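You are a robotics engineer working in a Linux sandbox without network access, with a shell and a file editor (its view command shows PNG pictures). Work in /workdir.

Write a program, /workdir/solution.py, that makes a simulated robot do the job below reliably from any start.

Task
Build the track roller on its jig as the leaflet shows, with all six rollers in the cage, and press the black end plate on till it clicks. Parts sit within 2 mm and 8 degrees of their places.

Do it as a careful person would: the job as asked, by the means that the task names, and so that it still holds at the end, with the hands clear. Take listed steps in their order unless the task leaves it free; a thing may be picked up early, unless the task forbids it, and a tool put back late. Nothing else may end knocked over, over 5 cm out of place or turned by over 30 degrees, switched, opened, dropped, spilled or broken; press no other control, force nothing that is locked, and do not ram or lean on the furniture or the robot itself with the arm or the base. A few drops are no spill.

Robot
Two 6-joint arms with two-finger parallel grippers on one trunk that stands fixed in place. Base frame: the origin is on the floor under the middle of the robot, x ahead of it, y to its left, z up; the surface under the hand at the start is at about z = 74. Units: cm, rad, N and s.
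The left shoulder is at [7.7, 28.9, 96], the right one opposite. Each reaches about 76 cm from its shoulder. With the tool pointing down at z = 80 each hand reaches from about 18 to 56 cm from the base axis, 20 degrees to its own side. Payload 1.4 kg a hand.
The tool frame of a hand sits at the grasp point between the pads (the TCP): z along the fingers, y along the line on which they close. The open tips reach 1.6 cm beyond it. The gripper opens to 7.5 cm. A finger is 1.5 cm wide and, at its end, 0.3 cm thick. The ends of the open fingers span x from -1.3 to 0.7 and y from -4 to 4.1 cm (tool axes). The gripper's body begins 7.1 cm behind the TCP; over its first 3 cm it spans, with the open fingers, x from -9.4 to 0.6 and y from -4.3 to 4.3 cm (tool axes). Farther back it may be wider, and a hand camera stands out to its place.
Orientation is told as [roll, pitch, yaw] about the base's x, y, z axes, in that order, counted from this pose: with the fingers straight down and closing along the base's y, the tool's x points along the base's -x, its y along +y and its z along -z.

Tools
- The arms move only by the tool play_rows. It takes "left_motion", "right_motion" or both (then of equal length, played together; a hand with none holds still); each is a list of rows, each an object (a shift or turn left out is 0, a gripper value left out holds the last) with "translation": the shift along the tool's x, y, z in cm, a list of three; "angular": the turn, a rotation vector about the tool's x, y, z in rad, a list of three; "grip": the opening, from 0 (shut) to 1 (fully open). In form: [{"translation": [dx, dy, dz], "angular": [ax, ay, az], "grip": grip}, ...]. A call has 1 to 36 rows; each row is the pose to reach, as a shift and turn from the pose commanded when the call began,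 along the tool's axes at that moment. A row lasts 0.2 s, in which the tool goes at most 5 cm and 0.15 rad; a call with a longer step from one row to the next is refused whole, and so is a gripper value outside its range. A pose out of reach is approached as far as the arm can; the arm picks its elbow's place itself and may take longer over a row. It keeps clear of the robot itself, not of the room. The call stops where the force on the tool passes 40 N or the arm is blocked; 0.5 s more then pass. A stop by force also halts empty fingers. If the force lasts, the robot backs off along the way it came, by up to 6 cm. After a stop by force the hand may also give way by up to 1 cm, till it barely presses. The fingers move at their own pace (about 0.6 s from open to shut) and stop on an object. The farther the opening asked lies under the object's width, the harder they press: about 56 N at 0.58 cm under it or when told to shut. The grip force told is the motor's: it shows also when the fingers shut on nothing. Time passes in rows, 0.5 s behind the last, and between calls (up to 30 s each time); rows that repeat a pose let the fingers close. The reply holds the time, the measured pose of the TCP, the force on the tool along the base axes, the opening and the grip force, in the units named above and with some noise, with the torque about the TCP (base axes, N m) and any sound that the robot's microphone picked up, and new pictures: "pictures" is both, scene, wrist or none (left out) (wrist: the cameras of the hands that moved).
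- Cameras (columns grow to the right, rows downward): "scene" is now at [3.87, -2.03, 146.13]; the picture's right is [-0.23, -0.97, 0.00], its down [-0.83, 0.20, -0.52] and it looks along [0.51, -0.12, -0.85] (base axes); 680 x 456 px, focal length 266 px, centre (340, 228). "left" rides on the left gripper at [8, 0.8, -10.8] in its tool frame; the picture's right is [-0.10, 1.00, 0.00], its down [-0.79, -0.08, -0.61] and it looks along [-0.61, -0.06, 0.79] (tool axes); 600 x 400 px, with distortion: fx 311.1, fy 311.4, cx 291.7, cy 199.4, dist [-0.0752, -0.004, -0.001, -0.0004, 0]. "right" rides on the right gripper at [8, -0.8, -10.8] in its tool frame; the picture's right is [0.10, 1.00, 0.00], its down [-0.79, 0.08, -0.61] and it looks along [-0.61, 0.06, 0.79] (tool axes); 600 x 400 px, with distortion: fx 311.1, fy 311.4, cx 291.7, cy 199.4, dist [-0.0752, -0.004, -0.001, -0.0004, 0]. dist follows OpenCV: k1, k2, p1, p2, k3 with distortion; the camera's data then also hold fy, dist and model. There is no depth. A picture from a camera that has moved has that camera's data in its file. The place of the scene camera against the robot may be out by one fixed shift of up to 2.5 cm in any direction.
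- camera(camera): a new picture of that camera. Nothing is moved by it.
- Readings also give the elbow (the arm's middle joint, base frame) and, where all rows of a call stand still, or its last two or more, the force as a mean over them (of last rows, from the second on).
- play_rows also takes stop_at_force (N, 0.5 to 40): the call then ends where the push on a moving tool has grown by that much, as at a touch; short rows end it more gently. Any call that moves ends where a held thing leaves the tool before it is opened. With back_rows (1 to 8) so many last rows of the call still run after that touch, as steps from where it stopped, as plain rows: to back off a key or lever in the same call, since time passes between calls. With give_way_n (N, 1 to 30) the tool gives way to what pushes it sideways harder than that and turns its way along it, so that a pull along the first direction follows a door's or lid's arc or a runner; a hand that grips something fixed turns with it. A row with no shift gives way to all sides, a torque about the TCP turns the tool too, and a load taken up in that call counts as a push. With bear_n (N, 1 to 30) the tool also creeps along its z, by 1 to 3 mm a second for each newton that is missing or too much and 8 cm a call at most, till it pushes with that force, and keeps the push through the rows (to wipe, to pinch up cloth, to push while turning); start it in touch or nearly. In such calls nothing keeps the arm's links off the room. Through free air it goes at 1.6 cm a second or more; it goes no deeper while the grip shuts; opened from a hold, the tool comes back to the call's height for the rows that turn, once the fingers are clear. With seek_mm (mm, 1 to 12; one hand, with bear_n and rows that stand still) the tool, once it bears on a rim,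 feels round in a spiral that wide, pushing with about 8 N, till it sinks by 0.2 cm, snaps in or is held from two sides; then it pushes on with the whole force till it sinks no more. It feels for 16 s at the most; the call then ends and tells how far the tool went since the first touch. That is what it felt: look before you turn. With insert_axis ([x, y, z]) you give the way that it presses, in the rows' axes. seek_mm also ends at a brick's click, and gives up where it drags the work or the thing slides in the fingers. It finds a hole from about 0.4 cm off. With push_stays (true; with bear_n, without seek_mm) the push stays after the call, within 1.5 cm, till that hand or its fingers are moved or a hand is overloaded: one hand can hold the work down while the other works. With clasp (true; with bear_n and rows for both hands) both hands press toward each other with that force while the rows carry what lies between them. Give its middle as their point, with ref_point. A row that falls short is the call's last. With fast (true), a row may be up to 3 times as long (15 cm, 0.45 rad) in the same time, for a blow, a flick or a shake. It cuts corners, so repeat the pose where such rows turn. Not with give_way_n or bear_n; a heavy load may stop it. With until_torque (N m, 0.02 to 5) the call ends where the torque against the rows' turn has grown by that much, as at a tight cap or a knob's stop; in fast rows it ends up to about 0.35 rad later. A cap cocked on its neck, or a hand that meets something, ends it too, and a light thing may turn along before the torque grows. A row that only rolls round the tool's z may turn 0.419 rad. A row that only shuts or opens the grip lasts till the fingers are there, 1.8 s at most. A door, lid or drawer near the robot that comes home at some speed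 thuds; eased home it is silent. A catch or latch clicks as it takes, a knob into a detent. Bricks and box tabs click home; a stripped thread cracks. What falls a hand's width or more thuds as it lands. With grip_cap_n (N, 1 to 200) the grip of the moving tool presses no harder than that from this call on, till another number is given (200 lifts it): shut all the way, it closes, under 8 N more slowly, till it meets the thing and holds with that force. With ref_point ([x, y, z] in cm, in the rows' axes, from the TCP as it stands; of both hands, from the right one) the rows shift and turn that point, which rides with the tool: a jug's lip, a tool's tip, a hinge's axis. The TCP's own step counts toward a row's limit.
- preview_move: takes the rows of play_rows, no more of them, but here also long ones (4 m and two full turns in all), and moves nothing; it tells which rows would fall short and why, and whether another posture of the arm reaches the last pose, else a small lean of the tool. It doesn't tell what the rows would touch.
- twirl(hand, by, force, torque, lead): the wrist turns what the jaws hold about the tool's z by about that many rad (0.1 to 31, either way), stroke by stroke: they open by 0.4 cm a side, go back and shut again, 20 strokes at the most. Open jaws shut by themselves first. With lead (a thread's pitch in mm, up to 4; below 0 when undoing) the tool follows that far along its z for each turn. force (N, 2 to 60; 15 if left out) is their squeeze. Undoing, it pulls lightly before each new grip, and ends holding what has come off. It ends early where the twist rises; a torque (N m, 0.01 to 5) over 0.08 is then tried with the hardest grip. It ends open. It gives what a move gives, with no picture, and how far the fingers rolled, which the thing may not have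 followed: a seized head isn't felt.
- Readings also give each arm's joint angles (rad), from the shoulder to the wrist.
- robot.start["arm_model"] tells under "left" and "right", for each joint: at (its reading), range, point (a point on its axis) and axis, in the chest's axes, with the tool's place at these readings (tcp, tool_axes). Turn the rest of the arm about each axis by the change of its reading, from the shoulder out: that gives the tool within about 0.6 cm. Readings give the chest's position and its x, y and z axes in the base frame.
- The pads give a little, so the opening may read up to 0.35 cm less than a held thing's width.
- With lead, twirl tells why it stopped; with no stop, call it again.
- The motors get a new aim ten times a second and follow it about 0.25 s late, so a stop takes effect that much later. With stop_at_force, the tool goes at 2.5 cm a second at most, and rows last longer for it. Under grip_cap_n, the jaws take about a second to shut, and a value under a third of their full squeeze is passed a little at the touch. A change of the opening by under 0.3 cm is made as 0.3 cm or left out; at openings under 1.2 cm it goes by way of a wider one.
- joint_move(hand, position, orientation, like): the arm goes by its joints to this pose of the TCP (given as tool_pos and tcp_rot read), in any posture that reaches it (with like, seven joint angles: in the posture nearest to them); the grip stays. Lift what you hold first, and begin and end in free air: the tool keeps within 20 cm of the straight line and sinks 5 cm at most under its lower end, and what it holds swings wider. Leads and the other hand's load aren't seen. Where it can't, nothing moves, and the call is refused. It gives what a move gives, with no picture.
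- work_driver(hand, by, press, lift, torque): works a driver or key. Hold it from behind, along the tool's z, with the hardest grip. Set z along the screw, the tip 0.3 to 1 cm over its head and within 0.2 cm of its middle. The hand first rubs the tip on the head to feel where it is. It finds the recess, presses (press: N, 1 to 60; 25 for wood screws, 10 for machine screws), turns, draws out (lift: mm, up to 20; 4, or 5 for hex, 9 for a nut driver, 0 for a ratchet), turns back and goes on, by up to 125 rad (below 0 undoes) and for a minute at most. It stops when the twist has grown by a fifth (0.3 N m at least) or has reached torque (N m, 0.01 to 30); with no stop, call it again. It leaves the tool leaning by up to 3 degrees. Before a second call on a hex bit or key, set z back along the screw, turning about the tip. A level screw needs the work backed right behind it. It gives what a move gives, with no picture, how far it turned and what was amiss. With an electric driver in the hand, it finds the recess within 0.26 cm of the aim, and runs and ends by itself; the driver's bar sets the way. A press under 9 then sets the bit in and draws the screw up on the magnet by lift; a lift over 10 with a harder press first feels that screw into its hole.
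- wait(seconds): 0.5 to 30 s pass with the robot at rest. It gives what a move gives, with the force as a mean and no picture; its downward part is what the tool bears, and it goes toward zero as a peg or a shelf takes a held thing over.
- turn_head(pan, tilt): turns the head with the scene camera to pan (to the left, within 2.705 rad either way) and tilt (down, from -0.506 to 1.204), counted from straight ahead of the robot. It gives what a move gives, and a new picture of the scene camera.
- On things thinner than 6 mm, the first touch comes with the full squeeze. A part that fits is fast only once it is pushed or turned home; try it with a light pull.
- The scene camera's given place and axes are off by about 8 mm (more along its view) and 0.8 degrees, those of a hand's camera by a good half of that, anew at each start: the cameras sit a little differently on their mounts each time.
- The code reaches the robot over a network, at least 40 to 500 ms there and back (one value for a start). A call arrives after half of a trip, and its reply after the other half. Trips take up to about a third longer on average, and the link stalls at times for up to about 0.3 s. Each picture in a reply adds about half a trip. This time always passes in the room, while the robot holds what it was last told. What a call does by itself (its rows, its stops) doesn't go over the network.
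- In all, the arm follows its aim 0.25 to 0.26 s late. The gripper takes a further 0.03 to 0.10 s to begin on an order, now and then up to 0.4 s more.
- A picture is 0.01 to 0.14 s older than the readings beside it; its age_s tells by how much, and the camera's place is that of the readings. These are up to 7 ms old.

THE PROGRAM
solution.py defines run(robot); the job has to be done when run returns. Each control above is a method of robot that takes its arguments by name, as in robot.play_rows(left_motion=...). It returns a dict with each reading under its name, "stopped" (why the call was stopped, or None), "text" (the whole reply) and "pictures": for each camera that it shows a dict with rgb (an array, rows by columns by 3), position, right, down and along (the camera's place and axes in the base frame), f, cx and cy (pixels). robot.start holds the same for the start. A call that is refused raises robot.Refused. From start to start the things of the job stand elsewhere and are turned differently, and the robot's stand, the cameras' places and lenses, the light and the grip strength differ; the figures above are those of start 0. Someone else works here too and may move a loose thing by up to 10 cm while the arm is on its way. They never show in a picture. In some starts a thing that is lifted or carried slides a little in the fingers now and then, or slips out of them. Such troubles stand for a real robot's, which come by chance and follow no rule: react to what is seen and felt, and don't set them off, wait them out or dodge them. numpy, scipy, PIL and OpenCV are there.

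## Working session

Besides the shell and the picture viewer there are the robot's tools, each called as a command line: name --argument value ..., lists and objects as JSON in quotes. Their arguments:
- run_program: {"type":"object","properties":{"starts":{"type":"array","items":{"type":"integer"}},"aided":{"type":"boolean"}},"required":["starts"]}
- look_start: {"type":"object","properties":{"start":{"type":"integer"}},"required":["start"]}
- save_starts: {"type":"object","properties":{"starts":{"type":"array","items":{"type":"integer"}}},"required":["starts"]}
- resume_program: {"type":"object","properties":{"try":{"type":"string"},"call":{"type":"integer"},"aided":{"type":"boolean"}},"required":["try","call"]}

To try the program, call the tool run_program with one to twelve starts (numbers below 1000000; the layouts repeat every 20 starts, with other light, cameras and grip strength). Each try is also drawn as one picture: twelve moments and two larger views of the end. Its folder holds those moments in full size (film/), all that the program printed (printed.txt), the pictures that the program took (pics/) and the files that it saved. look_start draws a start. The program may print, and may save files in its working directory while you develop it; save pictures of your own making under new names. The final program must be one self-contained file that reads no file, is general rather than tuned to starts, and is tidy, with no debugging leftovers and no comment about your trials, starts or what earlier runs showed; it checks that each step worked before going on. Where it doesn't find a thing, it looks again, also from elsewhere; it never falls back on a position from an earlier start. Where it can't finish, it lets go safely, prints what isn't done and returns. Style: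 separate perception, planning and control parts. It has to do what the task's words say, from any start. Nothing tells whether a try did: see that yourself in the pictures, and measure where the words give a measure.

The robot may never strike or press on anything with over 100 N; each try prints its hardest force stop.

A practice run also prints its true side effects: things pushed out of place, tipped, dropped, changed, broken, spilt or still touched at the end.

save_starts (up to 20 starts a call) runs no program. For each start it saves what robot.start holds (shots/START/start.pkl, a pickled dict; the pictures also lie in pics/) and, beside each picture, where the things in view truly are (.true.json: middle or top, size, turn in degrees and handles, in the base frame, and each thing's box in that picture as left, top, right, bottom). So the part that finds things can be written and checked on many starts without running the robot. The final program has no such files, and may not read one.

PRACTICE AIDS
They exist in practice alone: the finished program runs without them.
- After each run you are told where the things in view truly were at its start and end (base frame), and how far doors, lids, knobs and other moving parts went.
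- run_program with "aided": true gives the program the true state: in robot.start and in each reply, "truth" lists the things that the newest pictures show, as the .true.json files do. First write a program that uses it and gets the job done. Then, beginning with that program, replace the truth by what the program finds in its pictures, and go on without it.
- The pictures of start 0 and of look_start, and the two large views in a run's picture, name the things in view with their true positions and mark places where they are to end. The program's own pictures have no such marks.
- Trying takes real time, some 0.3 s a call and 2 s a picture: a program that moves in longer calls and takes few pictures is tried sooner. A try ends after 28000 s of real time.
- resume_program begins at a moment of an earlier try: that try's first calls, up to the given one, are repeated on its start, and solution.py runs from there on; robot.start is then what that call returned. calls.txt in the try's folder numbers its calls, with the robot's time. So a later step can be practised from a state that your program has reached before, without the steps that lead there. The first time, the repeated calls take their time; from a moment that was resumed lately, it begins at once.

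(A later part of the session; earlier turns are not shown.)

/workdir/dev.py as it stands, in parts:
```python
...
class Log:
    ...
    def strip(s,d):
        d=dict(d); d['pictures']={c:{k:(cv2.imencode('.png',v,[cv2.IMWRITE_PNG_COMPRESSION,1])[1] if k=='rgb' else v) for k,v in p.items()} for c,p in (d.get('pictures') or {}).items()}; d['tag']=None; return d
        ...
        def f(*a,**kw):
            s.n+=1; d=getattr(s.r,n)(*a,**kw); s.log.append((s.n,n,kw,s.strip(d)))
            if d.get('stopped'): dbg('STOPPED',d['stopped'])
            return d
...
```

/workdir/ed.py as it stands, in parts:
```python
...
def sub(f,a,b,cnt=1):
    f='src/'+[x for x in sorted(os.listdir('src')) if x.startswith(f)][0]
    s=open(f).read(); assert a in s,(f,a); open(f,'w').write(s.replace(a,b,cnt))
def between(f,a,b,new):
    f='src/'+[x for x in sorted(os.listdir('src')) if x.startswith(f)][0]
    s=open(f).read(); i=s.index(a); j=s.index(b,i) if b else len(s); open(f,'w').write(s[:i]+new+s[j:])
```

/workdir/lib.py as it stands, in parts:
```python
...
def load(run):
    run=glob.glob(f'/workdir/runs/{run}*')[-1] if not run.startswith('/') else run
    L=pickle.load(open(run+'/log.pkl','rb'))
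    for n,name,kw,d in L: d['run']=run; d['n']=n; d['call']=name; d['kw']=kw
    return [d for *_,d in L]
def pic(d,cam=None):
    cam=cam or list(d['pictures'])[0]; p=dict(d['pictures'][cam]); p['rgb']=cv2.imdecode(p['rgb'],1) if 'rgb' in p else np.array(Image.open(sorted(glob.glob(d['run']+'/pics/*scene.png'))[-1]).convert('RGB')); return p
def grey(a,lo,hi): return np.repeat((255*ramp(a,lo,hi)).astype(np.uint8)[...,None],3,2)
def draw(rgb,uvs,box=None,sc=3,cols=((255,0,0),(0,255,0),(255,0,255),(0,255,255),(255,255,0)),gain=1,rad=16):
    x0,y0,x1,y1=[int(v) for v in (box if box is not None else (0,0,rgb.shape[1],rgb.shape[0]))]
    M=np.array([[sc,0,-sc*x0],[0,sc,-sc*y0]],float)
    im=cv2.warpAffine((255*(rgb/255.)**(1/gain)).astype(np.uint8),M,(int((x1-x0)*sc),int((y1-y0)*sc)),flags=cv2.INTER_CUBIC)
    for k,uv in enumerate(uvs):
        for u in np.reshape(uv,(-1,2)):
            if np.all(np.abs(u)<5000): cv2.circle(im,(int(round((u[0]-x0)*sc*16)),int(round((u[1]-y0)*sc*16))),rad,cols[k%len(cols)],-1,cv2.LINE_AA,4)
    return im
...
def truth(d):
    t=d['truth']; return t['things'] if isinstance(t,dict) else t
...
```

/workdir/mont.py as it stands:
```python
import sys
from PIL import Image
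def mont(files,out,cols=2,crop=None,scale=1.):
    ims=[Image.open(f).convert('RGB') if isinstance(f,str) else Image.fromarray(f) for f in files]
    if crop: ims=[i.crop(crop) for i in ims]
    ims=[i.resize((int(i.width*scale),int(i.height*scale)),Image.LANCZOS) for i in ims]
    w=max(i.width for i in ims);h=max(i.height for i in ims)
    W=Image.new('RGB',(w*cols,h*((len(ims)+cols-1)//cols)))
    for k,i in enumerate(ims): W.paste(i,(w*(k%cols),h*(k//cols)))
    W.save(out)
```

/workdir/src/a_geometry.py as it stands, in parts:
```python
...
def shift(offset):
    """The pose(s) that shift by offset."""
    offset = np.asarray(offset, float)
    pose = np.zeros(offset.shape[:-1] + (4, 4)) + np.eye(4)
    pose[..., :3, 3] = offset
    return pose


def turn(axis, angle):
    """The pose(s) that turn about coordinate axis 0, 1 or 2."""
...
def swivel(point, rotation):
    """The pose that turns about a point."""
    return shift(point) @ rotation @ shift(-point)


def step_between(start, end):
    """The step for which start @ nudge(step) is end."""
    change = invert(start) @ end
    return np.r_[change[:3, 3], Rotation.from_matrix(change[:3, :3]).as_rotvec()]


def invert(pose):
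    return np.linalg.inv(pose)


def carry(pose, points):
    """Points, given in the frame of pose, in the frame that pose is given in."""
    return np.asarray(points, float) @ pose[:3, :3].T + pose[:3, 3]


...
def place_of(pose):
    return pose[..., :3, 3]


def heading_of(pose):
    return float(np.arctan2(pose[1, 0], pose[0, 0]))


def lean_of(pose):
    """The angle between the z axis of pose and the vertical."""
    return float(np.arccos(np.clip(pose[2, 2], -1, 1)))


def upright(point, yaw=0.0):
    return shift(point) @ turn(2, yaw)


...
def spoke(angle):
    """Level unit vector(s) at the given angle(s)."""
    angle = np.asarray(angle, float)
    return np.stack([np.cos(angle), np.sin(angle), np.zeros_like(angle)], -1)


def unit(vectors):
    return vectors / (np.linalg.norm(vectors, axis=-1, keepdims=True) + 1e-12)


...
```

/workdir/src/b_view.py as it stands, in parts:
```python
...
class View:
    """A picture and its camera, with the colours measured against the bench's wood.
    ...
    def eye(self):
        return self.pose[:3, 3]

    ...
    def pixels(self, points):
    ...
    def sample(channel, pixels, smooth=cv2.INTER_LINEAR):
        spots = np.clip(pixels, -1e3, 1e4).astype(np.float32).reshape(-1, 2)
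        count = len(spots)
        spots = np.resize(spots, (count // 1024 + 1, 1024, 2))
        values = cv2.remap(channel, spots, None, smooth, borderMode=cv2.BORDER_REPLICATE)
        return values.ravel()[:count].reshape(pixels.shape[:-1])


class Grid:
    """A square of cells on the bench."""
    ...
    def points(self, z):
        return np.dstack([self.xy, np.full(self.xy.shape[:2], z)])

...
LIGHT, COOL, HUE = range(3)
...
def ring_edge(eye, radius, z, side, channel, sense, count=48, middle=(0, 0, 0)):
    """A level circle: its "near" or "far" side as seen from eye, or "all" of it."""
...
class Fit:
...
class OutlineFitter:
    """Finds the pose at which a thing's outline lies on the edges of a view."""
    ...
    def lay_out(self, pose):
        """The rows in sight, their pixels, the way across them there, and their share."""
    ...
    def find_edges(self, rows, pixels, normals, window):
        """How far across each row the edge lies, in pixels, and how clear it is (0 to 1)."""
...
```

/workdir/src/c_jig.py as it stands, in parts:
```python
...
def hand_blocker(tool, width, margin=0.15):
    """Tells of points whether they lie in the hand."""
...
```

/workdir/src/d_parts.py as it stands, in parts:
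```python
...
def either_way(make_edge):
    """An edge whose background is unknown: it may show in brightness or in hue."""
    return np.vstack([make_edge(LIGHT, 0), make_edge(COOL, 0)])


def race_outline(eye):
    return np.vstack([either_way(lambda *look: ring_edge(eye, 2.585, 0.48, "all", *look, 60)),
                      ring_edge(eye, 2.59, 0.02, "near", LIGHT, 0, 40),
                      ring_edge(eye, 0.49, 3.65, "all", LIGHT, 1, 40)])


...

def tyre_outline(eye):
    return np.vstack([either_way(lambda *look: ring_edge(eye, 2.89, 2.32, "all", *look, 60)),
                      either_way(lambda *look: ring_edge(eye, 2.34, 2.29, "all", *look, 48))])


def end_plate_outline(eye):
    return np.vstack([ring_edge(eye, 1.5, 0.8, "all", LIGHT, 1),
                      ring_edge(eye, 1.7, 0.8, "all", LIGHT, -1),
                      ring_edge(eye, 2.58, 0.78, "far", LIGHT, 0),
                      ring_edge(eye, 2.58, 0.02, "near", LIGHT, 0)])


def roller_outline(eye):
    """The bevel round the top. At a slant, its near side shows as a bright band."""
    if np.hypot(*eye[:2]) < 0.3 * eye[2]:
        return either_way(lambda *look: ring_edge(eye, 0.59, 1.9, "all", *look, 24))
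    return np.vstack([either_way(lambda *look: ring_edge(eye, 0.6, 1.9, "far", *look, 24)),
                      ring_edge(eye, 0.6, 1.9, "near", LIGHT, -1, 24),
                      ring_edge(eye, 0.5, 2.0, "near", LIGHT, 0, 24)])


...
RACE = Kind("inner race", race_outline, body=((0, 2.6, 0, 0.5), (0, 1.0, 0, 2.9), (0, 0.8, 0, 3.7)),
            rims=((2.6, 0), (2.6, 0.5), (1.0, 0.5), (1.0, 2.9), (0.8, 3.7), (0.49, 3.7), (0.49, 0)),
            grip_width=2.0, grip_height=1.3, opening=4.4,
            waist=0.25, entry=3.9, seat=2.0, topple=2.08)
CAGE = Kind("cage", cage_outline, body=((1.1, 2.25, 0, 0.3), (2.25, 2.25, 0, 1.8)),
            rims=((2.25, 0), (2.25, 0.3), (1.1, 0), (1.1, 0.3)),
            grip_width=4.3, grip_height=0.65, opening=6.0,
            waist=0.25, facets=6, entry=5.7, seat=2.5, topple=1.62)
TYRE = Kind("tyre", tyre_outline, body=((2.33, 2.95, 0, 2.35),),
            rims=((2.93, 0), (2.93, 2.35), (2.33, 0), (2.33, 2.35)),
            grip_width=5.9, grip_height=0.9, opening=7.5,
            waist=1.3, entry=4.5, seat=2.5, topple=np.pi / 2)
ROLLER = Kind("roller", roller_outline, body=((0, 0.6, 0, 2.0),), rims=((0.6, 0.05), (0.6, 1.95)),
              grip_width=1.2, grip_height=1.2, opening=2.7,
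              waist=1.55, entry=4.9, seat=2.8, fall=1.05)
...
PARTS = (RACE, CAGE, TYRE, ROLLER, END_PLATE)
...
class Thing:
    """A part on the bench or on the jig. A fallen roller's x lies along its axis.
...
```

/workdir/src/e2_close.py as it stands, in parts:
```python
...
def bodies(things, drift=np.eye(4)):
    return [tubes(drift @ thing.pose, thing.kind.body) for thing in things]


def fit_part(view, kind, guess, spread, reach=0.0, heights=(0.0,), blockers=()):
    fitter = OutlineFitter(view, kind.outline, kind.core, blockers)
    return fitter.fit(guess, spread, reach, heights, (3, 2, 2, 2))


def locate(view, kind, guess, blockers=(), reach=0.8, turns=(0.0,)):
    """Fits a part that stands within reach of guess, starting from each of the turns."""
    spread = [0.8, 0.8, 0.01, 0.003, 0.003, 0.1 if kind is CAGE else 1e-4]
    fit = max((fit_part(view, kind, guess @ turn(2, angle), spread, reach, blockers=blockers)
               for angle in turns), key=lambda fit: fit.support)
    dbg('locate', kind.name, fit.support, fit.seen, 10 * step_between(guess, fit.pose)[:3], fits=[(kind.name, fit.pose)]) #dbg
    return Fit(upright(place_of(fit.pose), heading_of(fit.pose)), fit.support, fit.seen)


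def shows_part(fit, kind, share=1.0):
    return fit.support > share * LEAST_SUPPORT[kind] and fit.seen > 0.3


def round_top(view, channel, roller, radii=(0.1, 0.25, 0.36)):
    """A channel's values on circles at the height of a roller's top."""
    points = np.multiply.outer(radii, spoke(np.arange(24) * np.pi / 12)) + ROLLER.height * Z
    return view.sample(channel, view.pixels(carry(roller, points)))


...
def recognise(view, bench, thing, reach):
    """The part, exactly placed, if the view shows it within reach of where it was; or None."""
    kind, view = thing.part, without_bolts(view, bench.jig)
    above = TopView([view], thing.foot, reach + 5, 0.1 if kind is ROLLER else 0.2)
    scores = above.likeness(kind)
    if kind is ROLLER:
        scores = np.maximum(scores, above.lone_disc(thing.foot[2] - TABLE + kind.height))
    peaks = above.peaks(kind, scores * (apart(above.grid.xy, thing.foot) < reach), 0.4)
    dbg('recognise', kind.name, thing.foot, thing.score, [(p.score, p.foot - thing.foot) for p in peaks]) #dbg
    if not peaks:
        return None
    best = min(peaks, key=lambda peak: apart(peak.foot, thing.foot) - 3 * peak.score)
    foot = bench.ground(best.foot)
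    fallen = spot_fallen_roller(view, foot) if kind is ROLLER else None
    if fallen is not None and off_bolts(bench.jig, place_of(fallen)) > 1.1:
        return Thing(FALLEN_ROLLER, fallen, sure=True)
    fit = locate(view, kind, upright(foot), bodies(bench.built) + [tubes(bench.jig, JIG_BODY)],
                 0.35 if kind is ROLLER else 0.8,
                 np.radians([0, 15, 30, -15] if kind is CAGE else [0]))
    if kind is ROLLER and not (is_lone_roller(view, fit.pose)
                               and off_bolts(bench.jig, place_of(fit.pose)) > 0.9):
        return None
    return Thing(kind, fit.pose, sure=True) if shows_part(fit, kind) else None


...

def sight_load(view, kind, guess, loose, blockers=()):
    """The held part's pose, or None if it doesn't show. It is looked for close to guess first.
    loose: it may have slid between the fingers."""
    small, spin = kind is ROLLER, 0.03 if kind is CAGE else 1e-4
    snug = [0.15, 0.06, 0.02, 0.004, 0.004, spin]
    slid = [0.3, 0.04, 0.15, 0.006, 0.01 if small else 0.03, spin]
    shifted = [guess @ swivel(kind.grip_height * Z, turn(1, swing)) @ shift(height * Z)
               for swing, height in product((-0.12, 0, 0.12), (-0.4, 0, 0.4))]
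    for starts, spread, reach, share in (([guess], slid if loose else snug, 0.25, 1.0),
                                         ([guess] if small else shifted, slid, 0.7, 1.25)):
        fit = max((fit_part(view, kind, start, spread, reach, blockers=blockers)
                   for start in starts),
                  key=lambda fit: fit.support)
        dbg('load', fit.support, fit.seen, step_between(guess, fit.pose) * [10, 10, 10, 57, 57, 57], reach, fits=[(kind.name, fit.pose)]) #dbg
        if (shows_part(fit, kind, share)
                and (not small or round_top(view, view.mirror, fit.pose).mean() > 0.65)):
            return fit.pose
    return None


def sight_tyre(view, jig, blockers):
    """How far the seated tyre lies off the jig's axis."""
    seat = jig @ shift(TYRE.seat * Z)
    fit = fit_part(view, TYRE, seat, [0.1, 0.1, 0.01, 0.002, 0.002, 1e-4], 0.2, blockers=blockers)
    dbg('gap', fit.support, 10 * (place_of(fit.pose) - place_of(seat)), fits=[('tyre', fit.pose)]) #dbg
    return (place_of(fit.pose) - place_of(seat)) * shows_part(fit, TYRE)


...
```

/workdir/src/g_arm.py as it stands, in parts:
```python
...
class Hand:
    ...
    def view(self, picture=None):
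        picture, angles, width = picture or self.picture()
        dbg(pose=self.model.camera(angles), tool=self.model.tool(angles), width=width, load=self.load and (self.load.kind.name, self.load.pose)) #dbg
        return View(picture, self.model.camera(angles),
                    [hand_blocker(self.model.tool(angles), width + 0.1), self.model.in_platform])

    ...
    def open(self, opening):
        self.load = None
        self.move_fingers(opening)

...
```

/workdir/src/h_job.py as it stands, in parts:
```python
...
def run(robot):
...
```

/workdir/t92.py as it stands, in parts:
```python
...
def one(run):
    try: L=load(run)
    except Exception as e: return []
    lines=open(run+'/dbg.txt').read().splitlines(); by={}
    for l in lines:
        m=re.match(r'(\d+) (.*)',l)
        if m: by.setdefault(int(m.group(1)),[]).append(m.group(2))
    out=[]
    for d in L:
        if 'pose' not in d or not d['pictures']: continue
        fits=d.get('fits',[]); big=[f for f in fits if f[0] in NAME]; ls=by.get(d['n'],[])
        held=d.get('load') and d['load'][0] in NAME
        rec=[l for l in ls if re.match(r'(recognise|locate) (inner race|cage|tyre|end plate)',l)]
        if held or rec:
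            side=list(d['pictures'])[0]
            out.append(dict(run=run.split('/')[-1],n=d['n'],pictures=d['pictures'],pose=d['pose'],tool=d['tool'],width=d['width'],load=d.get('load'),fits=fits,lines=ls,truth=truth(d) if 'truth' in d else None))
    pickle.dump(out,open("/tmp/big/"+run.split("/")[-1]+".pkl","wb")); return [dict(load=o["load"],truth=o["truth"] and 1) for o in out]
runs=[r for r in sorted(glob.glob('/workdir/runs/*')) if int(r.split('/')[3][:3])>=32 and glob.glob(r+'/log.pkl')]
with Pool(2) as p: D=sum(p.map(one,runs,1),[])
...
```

```bash
cd /workdir && cat > t94.py <<'E'
# held parts over the jig: error against truth of the logged fit and of variants
from lib import *
from multiprocessing import Pool
import dataclasses
KIND={k.name:k for k in PARTS}
NAME={'inner race':'flanged inner race','cage':'brass cage','tyre':'steel tyre','end plate':'black end plate'}
AX={0:(43.8,-6.5),1:(43.8,-1.5),2:(33.8,-1.5),3:(33.8,-1.5),4:(33.8,-6.5),5:(43.8,3.5),6:(33.8,-11.5),7:(38.8,3.5),8:(38.8,-6.5),9:(38.8,-1.5),10:(43.8,8.5),11:(43.8,8.5),12:(33.8,8.5),13:(33.8,8.5),14:(48.8,3.5),15:(43.8,8.5),16:(38.8,-1.5),17:(42.63,5.2),18:None,19:(33.8,-1.5)}
def dbg(*a,**k): pass
def cases(f,names=NAME):
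    for d in pickle.load(open(f,'rb')):
        if not d['load'] or d['load'][0] not in names or not d['truth']: continue
        s=int(d['run'].split('start')[1]); jig=[x[1] for x in d['fits'] if x[0]=='jig']; name=d['load'][0]
        mine=[x[1] for x in d['fits'] if x[0]==name]; t=[t for t in d['truth'] if t['name']==NAME[name]]
        jl=[l for l in d['lines'] if l.startswith('jig ')]; ll=[l for l in d['lines'] if l.startswith('load ')]
        if not (jig and mine and t and jl and AX[s%20]) or float(jl[-1].split()[1])<0.6: continue
        J=upright(np.r_[AX[s%20],74],np.pi/4*(s%20==17)); to=jig[-1]@invert(J); true=carry(to,t[0]['centre'])
        k=KIND[name]; v=View(pic(d),d['pose'],[hand_blocker(d['tool'],d['width']+0.1)])
        yield d,k,v,d['tool']@d['load'][1],mine[-1],float(ll[-1].split()[1]),true
def err(k,pose,true,d):
    e=carry(pose,k.height/2*Z)-true; y=unit(d['tool'][:3,1]*(1,1,0)); return np.array([e@np.cross(y,Z),e@y,e[2]])
def wide(v,k,guess):
    spin=0.03 if k is CAGE else 1e-4; slid=[0.3,0.04,0.15,0.006,0.03,spin]
    st=[guess@swivel(k.grip_height*Z,turn(1,sw))@shift(h*Z) for sw,h in product((-0.12,0,0.12),(-0.4,0,0.4))]
    return max((fit_part(v,k,s,slid,0.7) for s in st),key=lambda f:f.support)
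def one(f):
    out=[]
    for d,k,v,guess,pose,sup,true in cases(f):
        w=wide(v,k,guess)
        out.append((d['run'],d['n'],k.name,sup,*err(k,pose,true,d),w.support,*err(k,w.pose,true,d),57.3*lean_of(pose),57.3*lean_of(w.pose)))
    return out
if __name__=='__main__':
    with Pool(2) as p: R=sum(p.map(one,sorted(glob.glob('/tmp/big/0[45]*')),1),[])
    pickle.dump(R,open('r94.pkl','wb'))
    for name in NAME:
        A=np.array([r[3:] for r in R if r[2]==name]); print(name,len(A))
        for lab,c in (('log',0),('wide',4)): print('   ',lab,'sup',np.percentile(A[:,c],(2,10,50)).round(2),'mean',A[:,c+1:c+4].mean(0).round(2),'sd',A[:,c+1:c+4].std(0).round(2),'>2.5mm',(np.hypot(A[:,c+1],A[:,c+2])>0.25).sum())
    for r in R:
        if max(np.hypot(*r[4:6]),np.hypot(*r[8:10]))>0.3: print(r[0],r[1],r[2],np.round(r[3:],2))
E
time python t94.py 2>&1 | cut -c1-150 | head -70
```

```text
inner race 168
    log sup [0.6  0.7  0.78] mean [-0.06 -0.01  0.06] sd [0.06 0.04 0.07] >2.5mm 2
    wide sup [0.7  0.73 0.8 ] mean [-0.05 -0.01  0.05] sd [0.06 0.04 0.06] >2.5mm 0
cage 190
    log sup [0.42 0.46 0.52] mean [-0.03 -0.01  0.1 ] sd [0.05 0.04 0.06] >2.5mm 0
    wide sup [0.44 0.47 0.52] mean [-0.02 -0.01  0.09] sd [0.06 0.04 0.06] >2.5mm 0
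tyre 210
    log sup [0.41 0.46 0.55] mean [-0.03 -0.01  0.15] sd [0.18 0.05 0.28] >2.5mm 25
    wide sup [0.52 0.54 0.59] mean [-0.07 -0.02  0.12] sd [0.22 0.05 0.26] >2.5mm 63
end plate 146
    log sup [0.8  0.83 0.95] mean [-0.02 -0.03  0.03] sd [0.05 0.04 0.06] >2.5mm 0
    wide sup [0.81 0.86 0.96] mean [-0.02 -0.03  0.03] sd [0.07 0.04 0.07] >2.5mm 0
040_start1405 653 tyre [ 0.47 -0.19  0.1   0.17  0.55 -0.32  0.03  0.36  2.35  0.69]
040_start1405 669 tyre [ 0.51 -0.21  0.04  0.13  0.56 -0.41 -0.02  0.36  0.37  2.55]
040_start1405 681 tyre [ 0.53 -0.14 -0.08  0.16  0.54 -0.34 -0.    0.42  0.7   2.09]
040_start1405 707 tyre [ 0.54 -0.18 -0.06  0.08  0.54 -0.36  0.02  0.3   0.39  2.9 ]
041_start1412 537 tyre [ 0.52 -0.08  0.06  0.06  0.51 -0.36  0.01  0.24  0.18  0.47]
042_start1441 178 tyre [ 0.56  0.04 -0.04  0.06  0.57 -0.31 -0.    0.32  0.94  2.44]
042_start1441 181 tyre [ 0.5   0.08  0.05  0.06  0.6  -0.36  0.08  0.4   0.08  1.1 ]
042_start1446 154 tyre [ 0.54 -0.11  0.    0.15  0.6  -0.39 -0.08  0.43  0.23  3.23]
042_start1453 172 tyre [ 0.54 -0.4   0.    0.37  0.67 -0.16 -0.07  0.2   0.29  1.14]
042_start1453 176 tyre [ 0.53 -0.37  0.07  0.35  0.58 -0.45  0.09  0.43  0.62  0.49]
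042_start1453 178 tyre [ 0.49 -0.36  0.04  0.4   0.57 -0.44  0.06  0.51  0.61  0.72]
042_start1453 183 tyre [ 0.55 -0.3   0.05  0.34  0.62 -0.26 -0.03  0.26  0.62  4.21]
042_start1453 191 tyre [ 0.55 -0.3   0.06  0.4   0.6  -0.24 -0.02  0.32  0.37  3.3 ]
045_start1446 147 tyre [ 0.51 -0.08 -0.07  0.05  0.57 -0.3  -0.13  0.36  1.3   1.13]
048_start1804 151 tyre [ 0.56  0.19 -0.04 -0.05  0.64 -0.34 -0.05  0.48  1.02  1.23]
048_start1824 192 tyre [ 0.52  0.08 -0.02 -0.03  0.63 -0.4  -0.06  0.44  0.89  1.29]
048_start1824 196 tyre [ 0.5   0.09 -0.   -0.06  0.66 -0.38 -0.04  0.41  0.38  0.77]
048_start1844 148 tyre [ 0.6   0.08 -0.01 -0.01  0.63 -0.34 -0.06  0.43  0.49  1.12]
048_start1864 154 tyre [ 0.48 -0.11  0.01  0.19  0.6  -0.31 -0.06  0.43  0.18  2.47]
048_start1904 146 tyre [ 0.53  0.16 -0.01 -0.02  0.62 -0.32 -0.06  0.45  0.64  1.17]
048_start1904 152 tyre [ 0.48  0.09  0.01 -0.01  0.65 -0.34 -0.03  0.42  0.57  1.44]
048_start1904 154 tyre [ 0.51  0.12  0.   -0.06  0.65 -0.33 -0.04  0.4   0.24  0.85]
048_start1924 153 tyre [ 0.62  0.08 -0.03 -0.06  0.61 -0.3  -0.06  0.27  0.16  0.23]
049_start1804 149 tyre [ 0.57  0.18 -0.05 -0.14  0.59 -0.35 -0.06  0.39  0.52  1.18]
049_start1844 155 tyre [ 0.53  0.09 -0.   -0.02  0.63 -0.36 -0.05  0.43  0.62  1.2 ]
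049_start1844 160 tyre [ 0.56  0.09  0.01 -0.02  0.64 -0.34 -0.04  0.43  0.3   1.12]
049_start1864 154 tyre [ 0.54  0.16 -0.04 -0.05  0.61 -0.33 -0.06  0.48  0.37  1.08]
049_start2104 162 tyre [ 0.61  0.05 -0.01 -0.03  0.62 -0.37 -0.05  0.35  0.12  3.75]
049_start2124 150 tyre [ 0.53  0.12 -0.   -0.05  0.58 -0.32 -0.04  0.4   0.41  1.15]
050_start2103 199 tyre [ 0.55 -0.21 -0.01  0.24  0.58 -0.34 -0.02  0.46  0.62  3.65]
050_start2103 203 tyre [ 0.56 -0.3  -0.03  0.26  0.57 -0.23 -0.02  0.19  0.58  1.08]
050_start2106 166 tyre [ 0.5   0.23 -0.03 -0.04  0.58 -0.35 -0.05  0.37  0.49  0.42]
050_start2106 168 tyre [ 0.5   0.19 -0.05  0.01  0.56 -0.35 -0.07  0.38  0.62  1.12]
052_start2219 231 tyre [ 0.39 -0.29  0.15  0.8   0.66 -0.24  0.02  0.2   0.3   0.3 ]
052_start2219 236 tyre [ 0.49 -0.35  0.15  0.79  0.6  -0.3   0.1   0.2   1.18  7.54]
052_start2219 240 tyre [ 0.54 -0.36  0.12  0.76  0.6  -0.28  0.09  0.15  0.04  6.33]
052_start2219 246 tyre [ 0.5  -0.53  0.09  1.03  0.58 -0.36  0.1   0.67  0.58  1.98]
052_start2219 250 tyre [ 0.5  -0.51  0.11  1.11  0.57 -0.6   0.1   1.34  0.67  1.96]
052_start2219 252 tyre [ 0.41 -0.52  0.16  1.08  0.54 -0.37  0.14  0.79  0.48  0.77]
052_start2219 257 tyre [ 0.51 -0.37  0.11  1.04  0.56 -0.3   0.11  0.77  1.3   3.52]
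052_start2219 261 tyre [ 0.56 -0.38  0.12  1.09  0.56 -0.39  0.12  1.08  0.31  0.05]
052_start2219 267 tyre [ 0.5  -0.37  0.11  1.04  0.55 -0.38  0.1   0.75  0.81  4.75]
052_start2219 270 tyre [ 0.55 -0.37  0.06  1.01  0.55 -0.43  0.06  1.02  0.33  1.17]
052_start2219 276 tyre [ 0.51 -0.34  0.11  1.01  0.54 -0.87  0.1   0.56  0.24  6.82]
052_start2219 280 tyre [ 0.47 -0.38  0.05  1.06  0.52  0.06  0.11  0.82  0.68  4.73]
real	1m23.596s
user	2m39.682s
sys	0m1.219s
```

```bash
cd /workdir && cat > t95.py <<'E'
from t94 import *
C=[]
for f in sorted(glob.glob('/tmp/big/0[345]*')):
    for d,k,v,guess,pose,sup,true in cases(f,['tyre']):
        C.append((d,guess,pose,sup,true))
pickle.dump(C,open('/tmp/tyre.pkl','wb')); print(len(C))
g=Grid((0,0),4.6,0.02); G=[];M=[];E=[]
for d,guess,pose,sup,true in C:
    if '2219' in d['run'] or '1405' in d['run']: continue
    v=View(pic(d),d['pose']); foot=true-1.175*Z; P=upright(foot,np.arctan2(*(v.eye-foot)[1::-1])); e=carry(invert(P),v.eye)
    if abs(e[0]/(e[2]-2.35)-0.95)>0.12: continue
    im=v.sample(np.log(v.light+0.1).astype(np.float32),v.pixels(carry(P,g.points(2.35))),cv2.INTER_CUBIC)
    G.append(np.tanh(ndimage.gaussian_gradient_magnitude(im,1.5)*25)); M.append(im); E.append(e)
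e=np.mean(E,0); print(len(G),e,np.std(E,0))
def on(r,z):
    p=r*spoke(np.arange(40)*np.pi/20)+z*Z; p=e+(p-e)*((2.35-e[2])/(z-e[2])); return ((p[:,:2]-g.corner)/0.02)[:,::-1]
a=grey(np.mean(G,0),0,1); m=grey(np.mean(M,0),-1.3,0.3)
mont([draw(m,[],sc=1.4),draw(a,[],sc=1.4),draw(a,[on(2.89,2.32),on(2.34,2.29),on(2.93,0.05),on(2.33,0.03)],sc=1.4,rad=24)],'a.png',3)
E
python t95.py
```

```text
370
181 [ 9.733  0.    12.102] [0.436 0.    0.421]
```

View /workdir/a.png

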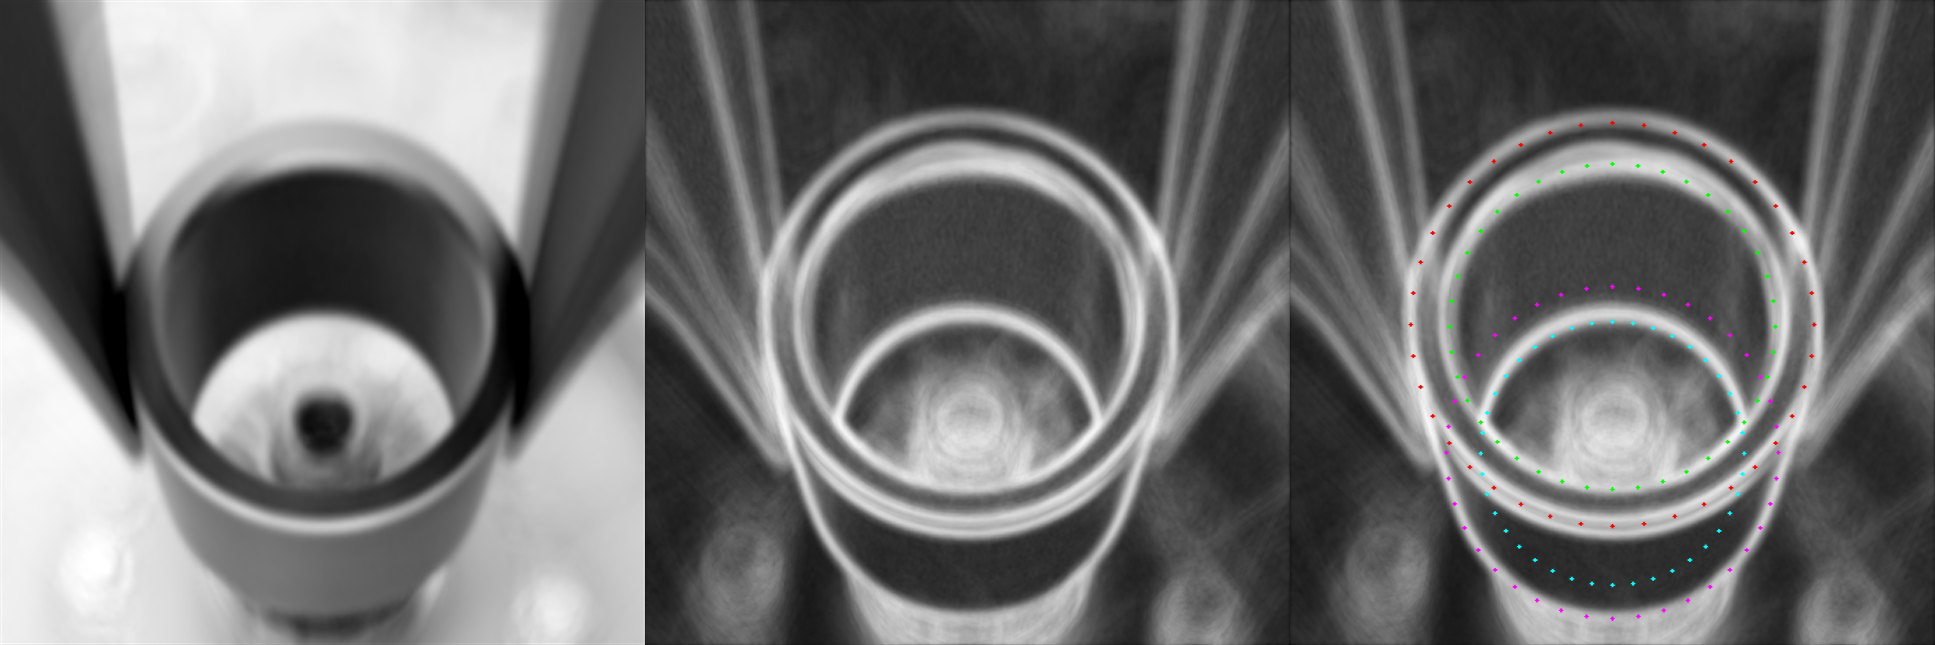

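```bash
cd /workdir && cat > t96.py <<'E'
from t94 import *
C=pickle.load(open('/tmp/tyre.pkl','rb'))
def make(P,both):
    def outline(eye):
        rows=[]
        for (r,z,side,sense),b in zip(P,both):
            n=int(20*r)
            rows.append(either_way(lambda *look: ring_edge(eye,r,z,side,*look,n)) if b else ring_edge(eye,r,z,side,LIGHT,sense,n))
        return np.vstack(rows)
    return outline
P=[[2.9,2.33,'far',0],[2.33,2.22,'far',1],[2.38,2.33,'near',0],[2.83,2.35,'near',1],[2.95,2.22,'near',-1],[2.93,0.1,'near',0],[2.33,0.12,'far',0],[2.45,2.35,'far',0]]
if __name__=='__main__':
  V=[(View(pic(d),d['pose'],[hand_blocker(d['tool'],d['width']+0.1)]),d,guess,true) for d,guess,pose,sup,true in C[::4] if '2219' not in d['run'] and '1405' not in d['run']]
  for it in range(3):
    K=dataclasses.replace(TYRE,outline=make(P,[0]*8)); O=[[] for _ in P]; E=[]; S=[]
    for v,d,guess,true in V:
        g=upright(true-1.175*Z+[0,0,0.05],heading_of(guess))
        fit=fit_part(v,K,g,[0.1,0.1,0.03,0.01,0.01,1e-4],0.15); E.append(err(TYRE,fit.pose,true,d)); S.append(fit.support)
        for i,p in enumerate(P):
            for j,(ch,se) in enumerate(((LIGHT,p[3]),(COOL,0),(LIGHT,1),(LIGHT,-1))):
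                F=OutlineFitter(v,lambda eye: ring_edge(eye,p[0],p[1],p[2],ch,se,48),TYRE.core); rows,px,nm,_=F.lay_out(fit.pose)
                if not len(rows): continue
                off,cl=F.find_edges(rows,px,nm,2); sc=((v.pixels(carry(fit.pose,rows[:,:3]+0.01*unit(rows[:,6:9])))-px)*nm).sum(1)/0.01
                O[i].append((j,np.median((off/sc)[cl>0.5]) if (cl>0.5).any() else np.nan,np.mean(cl*(np.abs(off)<0.9))))
    print('err',np.mean(E,0),np.std(E,0),np.percentile(S,(2,10,50)))
    for p,o in zip(P,O):
        o=np.array(o); dr=np.nanmedian(o[o[:,0]==0,1]); print('  ',np.round(p[:2],3),p[2:],'dr %.3f'%dr,[round(o[o[:,0]==j,2].mean(),2) for j in range(4)]) if it==2 else 0; p[0]+=dr
E
python t96.py 2>&1 | sed 's/np.float64//g'
```

```text
err [-0.016 -0.006  0.043] [0.05  0.044 0.031] [0.461 0.632 0.797]
err [-0.014 -0.008  0.04 ] [0.046 0.041 0.034] [0.491 0.641 0.791]
err [-0.012 -0.009  0.039] [0.046 0.041 0.035] [0.5   0.646 0.794]
   [2.893 2.33 ] ['far', 0] dr -0.003 [(0.83), (0.4), (0.73), (0.12)]
   [2.354 2.22 ] ['far', 1] dr 0.000 [(0.53), (0.63), (0.53), (0.14)]
   [2.374 2.33 ] ['near', 0] dr -0.001 [(0.7), (0.65), (0.26), (0.46)]
   [2.839 2.35 ] ['near', 1] dr 0.000 [(0.73), (0.85), (0.73), (0.18)]
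   [2.932 2.22 ] ['near', -1] dr 0.000 [(0.73), (0.87), (0.11), (0.73)]
   [2.941 0.1  ] ['near', 0] dr 0.002 [(0.83), (0.83), (0.55), (0.3)]
   [2.33 0.12] ['far', 0] dr -0.002 [(0.9), (0.77), (0.01), (0.9)]
   [2.431 2.35 ] ['far', 0] dr -0.001 [(0.85), (0.8), (0.53), (0.34)]
```

```bash
cd /workdir && cat ed.py && python - <<'E'
from ed import *
between('d','def tyre_outline(eye):','def end_plate_outline','''def is_steep(eye):
    return np.hypot(*eye[:2]) < 0.3 * eye[2]


def tyre_outline(eye):
    """The rims of the top. At a slant, their bevels show as bands, and the foot shows too."""
    if is_steep(eye):
        return np.vstack([either_way(partial(ring_edge, eye, 2.89, 2.32, "all", count=60)),
                          either_way(partial(ring_edge, eye, 2.34, 2.29, "all"))])
    return np.vstack([either_way(partial(ring_edge, eye, 2.89, 2.33, "far")),
                      either_way(partial(ring_edge, eye, 2.375, 2.33, "near")),
                      ring_edge(eye, 2.84, 2.35, "near", LIGHT, 1),
                      ring_edge(eye, 2.94, 2.22, "near", LIGHT, -1),
                      ring_edge(eye, 2.43, 2.35, "far", LIGHT, 0),
                      ring_edge(eye, 2.94, 0.1, "near", LIGHT, 0),
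                      ring_edge(eye, 2.33, 0.12, "far", LIGHT, -1)])


''')
sub('d','    if np.hypot(*eye[:2]) < 0.3 * eye[2]:\n        return either_way(lambda *look: ring_edge(eye, 0.59, 1.9, "all", *look, 24))','    if is_steep(eye):\n        return either_way(partial(ring_edge, eye, 0.59, 1.9, "all", count=24))')
sub('d','either_way(lambda *look: ring_edge(eye, 0.6, 1.9, "far", *look, 24))','either_way(partial(ring_edge, eye, 0.6, 1.9, "far", count=24))')
sub('d','either_way(lambda *look: ring_edge(eye, 2.585, 0.48, "all", *look, 60))','either_way(partial(ring_edge, eye, 2.585, 0.48, "all", count=60))')
E
sed -n '/^def race_outline/,/^PRONGS/p;/^def is_steep/,/^@dataclass/p' src/d_parts.py | head -50 >/dev/null
cat > t97.py <<'E'
from t94 import *
C=pickle.load(open('/tmp/tyre.pkl','rb'))
def one(c):
    d,guess,pose,sup,true=c; v=View(pic(d),d['pose'],[hand_blocker(d['tool'],d['width']+0.1)])
    a=fit_part(v,TYRE,guess,[0.15,0.06,0.02,0.004,0.004,1e-4],0.25); b=fit_part(v,TYRE,guess,[0.3,0.04,0.15,0.006,0.03,1e-4],0.25); w=wide(v,TYRE,guess)
    return (d['run'],d['n'],sup,*err(TYRE,pose,true,d),*[x for f in (a,b,w) for x in (f.support,*err(TYRE,f.pose,true,d))],57.3*lean_of(w.pose))
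with Pool(2) as p: R=p.map(one,C)
A=np.array([r[2:] for r in R])
for lab,c in (('log',0),('snug',4),('slid',8),('wide',12)): print('   ',lab,'sup',np.percentile(A[:,c],(0,2,10,50)).round(2),'mean',A[:,c+1:c+4].mean(0).round(2),'sd',A[:,c+1:c+4].std(0).round(2),'>2.5mm',(np.hypot(A[:,c+1],A[:,c+2])>0.25).sum())
for r in R:
    if max(np.hypot(*r[11:13]),np.hypot(*r[15:17]))>0.25 or r[10]<0.5: print(r[0],r[1],np.round(r[6:],2))
E
time python t97.py | cut -c1-140 | head -40
```

```text
import os; os.chdir('/workdir')
def sub(f,a,b,cnt=1):
    f='src/'+[x for x in sorted(os.listdir('src')) if x.startswith(f)][0]
    s=open(f).read(); assert a in s,(f,a); open(f,'w').write(s.replace(a,b,cnt))
def between(f,a,b,new):
    f='src/'+[x for x in sorted(os.listdir('src')) if x.startswith(f)][0]
    s=open(f).read(); i=s.index(a); j=s.index(b,i) if b else len(s); open(f,'w').write(s[:i]+new+s[j:])
    log sup [0.38 0.42 0.48 0.56] mean [-0.02 -0.01  0.11] sd [0.17 0.05 0.23] >2.5mm 36
    snug sup [0.22 0.33 0.42 0.71] mean [-0.05 -0.    0.12] sd [0.11 0.05 0.22] >2.5mm 22
    slid sup [0.25 0.37 0.46 0.75] mean [-0.04 -0.01  0.1 ] sd [0.09 0.05 0.22] >2.5mm 15
    wide sup [0.37 0.45 0.64 0.76] mean [-0.03 -0.01  0.05] sd [0.11 0.05 0.16] >2.5mm 9
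033_start423 168 [ 0.29 -0.27  0.21  0.61  0.33 -0.42  0.21  0.71  0.81 -0.02  0.04  0.    2.97]
035_start454 173 [0.65 0.05 0.05 0.02 0.48 0.22 0.07 0.04 0.48 0.22 0.07 0.04 1.51]
035_start460 156 [ 0.33 -0.29  0.04  0.4   0.46 -0.07  0.05  0.23  0.69 -0.02 -0.    0.13  1.18]
040_start1405 529 [ 0.22 -0.29 -0.01  0.6   0.25 -0.39 -0.    0.69  0.77 -0.01 -0.02 -0.03  1.96]
040_start1405 534 [ 0.43 -0.15  0.    0.48  0.42 -0.13 -0.    0.46  0.74  0.   -0.01 -0.06  2.62]
040_start1405 540 [ 0.38 -0.14 -0.02  0.47  0.41 -0.05 -0.01  0.43  0.73  0.01 -0.03 -0.08  2.79]
040_start1405 545 [ 0.41 -0.12 -0.02  0.49  0.41 -0.13 -0.02  0.52  0.73  0.01 -0.03 -0.04  3.02]
040_start1405 551 [ 0.42 -0.19  0.01  0.52  0.42 -0.18  0.01  0.51  0.7  -0.08  0.    0.01  3.21]
040_start1405 555 [ 0.46 -0.16 -0.03  0.51  0.43 -0.13 -0.03  0.45  0.69 -0.03 -0.04 -0.01  3.25]
040_start1405 559 [ 0.42 -0.12 -0.02  0.49  0.46 -0.16 -0.02  0.49  0.72  0.01 -0.03 -0.05  3.34]
040_start1405 565 [ 0.41 -0.12  0.04  0.54  0.38 -0.1   0.04  0.49  0.7   0.    0.02 -0.01  3.53]
040_start1405 569 [ 0.4  -0.17  0.03  0.5   0.43 -0.12  0.02  0.46  0.68 -0.05  0.   -0.04  3.18]
040_start1405 573 [ 0.41 -0.15  0.    0.48  0.42 -0.16  0.01  0.47  0.68 -0.02 -0.01 -0.06  3.39]
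040_start1405 575 [ 0.36 -0.08 -0.04  0.52  0.41 -0.01 -0.04  0.46  0.72  0.02 -0.06 -0.01  3.81]
040_start1405 581 [ 0.38 -0.1  -0.    0.47  0.37 -0.1  -0.    0.5   0.74  0.01 -0.02 -0.06  3.35]
040_start1405 586 [ 0.4  -0.16  0.03  0.52  0.44 -0.19  0.03  0.5   0.72 -0.04  0.01 -0.01  3.73]
040_start1405 589 [ 0.4  -0.11 -0.05  0.5   0.41 -0.14 -0.06  0.49  0.72  0.   -0.06 -0.01  3.32]
040_start1405 593 [ 0.36 -0.14 -0.05  0.51  0.42 -0.17 -0.05  0.49  0.72 -0.02 -0.05 -0.04  3.5 ]
040_start1405 599 [ 0.41 -0.15 -0.04  0.51  0.45 -0.18 -0.04  0.51  0.73 -0.04 -0.06 -0.    3.71]
040_start1405 605 [ 0.42 -0.13 -0.04  0.45  0.45 -0.15 -0.03  0.43  0.71 -0.06 -0.05 -0.03  3.73]
040_start1405 609 [ 0.38 -0.11 -0.03  0.52  0.4  -0.08 -0.03  0.54  0.71 -0.   -0.04 -0.02  3.16]
040_start1405 611 [ 0.38 -0.08 -0.08  0.51  0.43 -0.09 -0.08  0.47  0.71  0.01 -0.09 -0.    3.97]
040_start1405 617 [ 0.4  -0.17 -0.01  0.51  0.44 -0.2  -0.01  0.5   0.71 -0.07 -0.04 -0.03  4.19]
040_start1405 620 [ 0.38 -0.15 -0.05  0.46  0.41 -0.19 -0.05  0.43  0.75 -0.04 -0.06 -0.1   3.72]
040_start1405 624 [ 0.41 -0.07 -0.05  0.52  0.45 -0.1  -0.04  0.51  0.7   0.02 -0.06  0.01  3.71]
040_start1405 628 [ 0.39 -0.17 -0.    0.45  0.4  -0.17 -0.    0.44  0.72 -0.06 -0.02 -0.1   3.41]
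052_start2219 226 [ 0.32 -0.48  0.05  0.8   0.33 -0.5   0.04  0.83  0.75 -0.03  0.02  0.02  2.94]
052_start2219 231 [ 0.25 -0.45  0.13  0.79  0.36 -0.56  0.1   0.86  0.74 -0.04  0.06  0.03  2.62]
052_start2219 236 [ 0.4  -0.26  0.19  0.79  0.41 -0.36  0.19  0.85  0.78 -0.04  0.11  0.04  7.17]
052_start2219 240 [ 0.33 -0.26  0.14  0.77  0.39 -0.44  0.16  0.86  0.71 -0.04  0.09  0.01  6.11]
052_start2219 246 [ 0.34 -0.43  0.1   1.03  0.36 -0.43  0.1   0.95  0.42 -0.26  0.09  0.36  5.99]
052_start2219 250 [ 0.35 -0.4   0.1   1.12  0.37 -0.49  0.09  1.15  0.43 -0.77  0.07  1.54  0.56]
052_start2219 252 [ 0.32 -0.4   0.14  1.08  0.36 -0.39  0.15  0.98  0.37 -1.01  0.15  0.56  0.18]
052_start2219 257 [ 0.36 -0.26  0.12  1.04  0.37 -0.43  0.13  1.17  0.42 -0.99  0.15  0.67  8.19]
052_start2219 261 [ 0.36 -0.26  0.15  1.12  0.36 -0.39  0.13  1.17  0.47 -0.39  0.11  0.7   7.11]
052_start2219 267 [ 0.31 -0.26  0.12  1.05  0.38 -0.37  0.12  1.11  0.41 -0.68  0.17  1.3   5.36]
real	0m51.929s
user	1m40.548s
sys	0m0.407s
```

```bash
cd /workdir && python - <<'E'
from ed import *
between('e2','def locate(view','def shows_part','''def locate(view, kind, guess, blockers=(), reach=0.8, turns=(0.0,)):
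    """Fits a part that stands within reach of guess, starting from each of the turns. A large
    part may seem a little nearer or farther than it is."""
    spread = [0.8, 0.8, 0.01 if kind is ROLLER else 0.3, 0.003, 0.003, 0.1 if kind is CAGE else 1e-4]
    fit = max((fit_part(view, kind, guess @ turn(2, angle), spread, reach, blockers=blockers)
               for angle in turns), key=lambda fit: fit.support)
    dbg('locate', kind.name, fit.support, fit.seen, 10 * step_between(guess, fit.pose)[:3], fits=[(kind.name, fit.pose)]) #dbg
    sight = carry(fit.pose, kind.height / 2 * Z) - view.eye
    foot = place_of(fit.pose) + (guess[2, 3] - fit.pose[2, 3]) / sight[2] * sight
    return Fit(upright(foot, heading_of(fit.pose)), fit.support, fit.seen)


''')
sub('e2','0.35 if kind is ROLLER else 0.8,','0.35 if kind is ROLLER else 1.7,')
between('e2','def sight_load(','def sight_tyre','''def sight_load(view, kind, guess, loose, blockers=()):
    """The held part's pose, or None if it doesn't show. It is looked for close to guess first,
    then farther off. loose: it is likely to have slid between the fingers."""
    small, spin = kind is ROLLER, 0.03 if kind is CAGE else 1e-4
    snug = [0.15, 0.06, 0.02, 0.004, 0.004, spin]
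    slid = [0.3, 0.04, 0.15, 0.006, 0.01 if small else 0.03, spin]
    shifted = [guess @ swivel(kind.grip_height * Z, turn(1, swing)) @ shift(height * Z)
               for swing, height in product((-0.12, 0, 0.12), (-0.4, 0, 0.4))]
    best = Fit(None)
    for starts, spread, reach, share in (([guess], slid if loose else snug, 0.25, 1.0),
                                         ([guess] if small else shifted, slid, 0.7, 1.25)):
        fit = max((fit_part(view, kind, start, spread, reach, blockers=blockers)
                   for start in starts), key=lambda fit: fit.support)
        dbg('load', fit.support, fit.seen, step_between(guess, fit.pose) * [10, 10, 10, 57, 57, 57], reach, fits=[(kind.name, fit.pose)]) #dbg
        if shows_part(fit, kind, share) and fit.support > best.support + 0.12:
            if not small:
                best = fit
            elif round_top(view, view.mirror, fit.pose).mean() > 0.65:
                return fit.pose
    return best.pose


''')
E
cat > t98.py <<'E'
from t94 import *
def old(eye): return np.vstack([either_way(partial(ring_edge, eye, 2.89, 2.32, "all", count=60)),either_way(partial(ring_edge, eye, 2.34, 2.29, "all"))])
OLD=dataclasses.replace(TYRE,outline=old)
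def one(run):
    L=load(run); by={}; out=[]; s=int(run.split('start')[1])
    for l in open(run+'/dbg.txt'):
        if l[0].isdigit(): by.setdefault(int(l.split()[0]),[]).append(l.split(None,1)[1].strip())
    for d in L:
        if 'pose' not in d or 'truth' not in d or not d['pictures']: continue
        ls=by.get(d['n'],[]); jig=[x[1] for x in d.get('fits',[]) if x[0]=='jig']; t=[t for t in truth(d) if t['name']=='steel tyre']
        gap=any(l.startswith('gap') for l in ls); work=any(l.startswith('work tyre') for l in ls); loc=any(l.startswith('locate tyre') for l in ls) and not d['load']
        if not (gap and d['n']%2 or work or loc) or not t: continue
        v=View(pic(d),d['pose'],[hand_blocker(d['tool'],d['width']+0.1)])
        jl=[l for l in ls if l.startswith('jig ')]; ok=jig and jl and float(jl[-1].split()[1])>0.6
        if loc:
            pose=[x[1] for x in d['fits'] if x[0]=='tyre'][0]; true=None
            if ok: true=carry(jig[0]@invert(upright(np.r_[AX[s%20],74],np.pi/4*(s%20==17))),t[0]['centre'])
            fs=[locate(v,K,upright(place_of(pose)+[0.3,0.2,0]),reach=r) for K,r in ((OLD,0.8),(TYRE,0.8))]
            out.append(('steep' if is_steep(v.eye-place_of(pose)) else 'slant',*[x for f in fs for x in (f.support,*(err(TYRE,f.pose,true,d)[:2] if ok else (np.nan,np.nan)))])); continue
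        if not ok: continue
        J=upright(np.r_[AX[s%20],74],np.pi/4*(s%20==17)); F=jig[-1]; true=carry(F@invert(J),t[0]['centre']); seat=F@shift(2.5*Z)
        race=Thing(RACE,F@shift(2.0*Z)); cage=Thing(CAGE,seat)
        if gap: fs=[fit_part(v,K,seat,[0.1,0.1,0.01,0.002,0.002,1e-4],0.2,blockers=bodies([race,Thing(ROLLER,d['tool']@d['load'][1])])) for K in (OLD,TYRE)]
        else:
            fs=[fit_part(v,K,seat,[0.1,0.1,0.2,0.03,0.03,1e-4],0.2,blockers=bodies([race,cage])) for K in (OLD,TYRE)]
        out.append(('gap' if gap else 'work'+'SL'[not is_steep(v.eye-place_of(seat))],*[x for f in fs for x in (f.support,*err(TYRE,f.pose,true,d)[:2])]))
    return out
runs=[r for r in sorted(glob.glob('/workdir/runs/0[45]*')) if glob.glob(r+'/log.pkl') and AX[int(r.split('start')[1])%20] and r.split('/')[3][:3] in('042','048','049','050','052')]
with Pool(2) as p: R=sum(p.map(one,runs,1),[])
for k in sorted({r[0] for r in R}):
    A=np.array([r[1:] for r in R if r[0]==k]); print(k,len(A))
    for lab,c in (('old',0),('new',3)): print('   ',lab,np.percentile(A[:,c],(0,2,10,50)).round(2),'mean',np.nanmean(A[:,c+1:c+3],0).round(3),'sd',np.nanstd(A[:,c+1:c+3],0).round(3),'max',np.nanmax(np.abs(A[:,c+1:c+3])).round(2))
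E
time python t98.py
```

```text
gap 376
    old [0.4  0.47 0.52 0.59] mean [-0.035  0.001] sd [0.065 0.068] max 0.18
    new [0.39 0.47 0.52 0.58] mean [-0.031 -0.004] sd [0.046 0.058] max 0.17
slant 94
    old [0.46 0.51 0.59 0.64] mean [-0.097 -0.014] sd [0.103 0.051] max 0.31
    new [0.32 0.59 0.63 0.71] mean [-0.058 -0.021] sd [0.083 0.049] max 0.25
steep 43
    old [0.56 0.56 0.56 0.61] mean [0.042 0.049] sd [0.029 0.055] max 0.16
    new [0.56 0.56 0.56 0.61] mean [0.042 0.049] sd [0.029 0.055] max 0.16
workS 42
    old [0.61 0.62 0.64 0.72] mean [-0.013  0.026] sd [0.044 0.029] max 0.11
    new [0.61 0.62 0.64 0.72] mean [-0.013  0.026] sd [0.044 0.029] max 0.11
real	0m20.716s
user	0m37.702s
sys	0m1.626s
```

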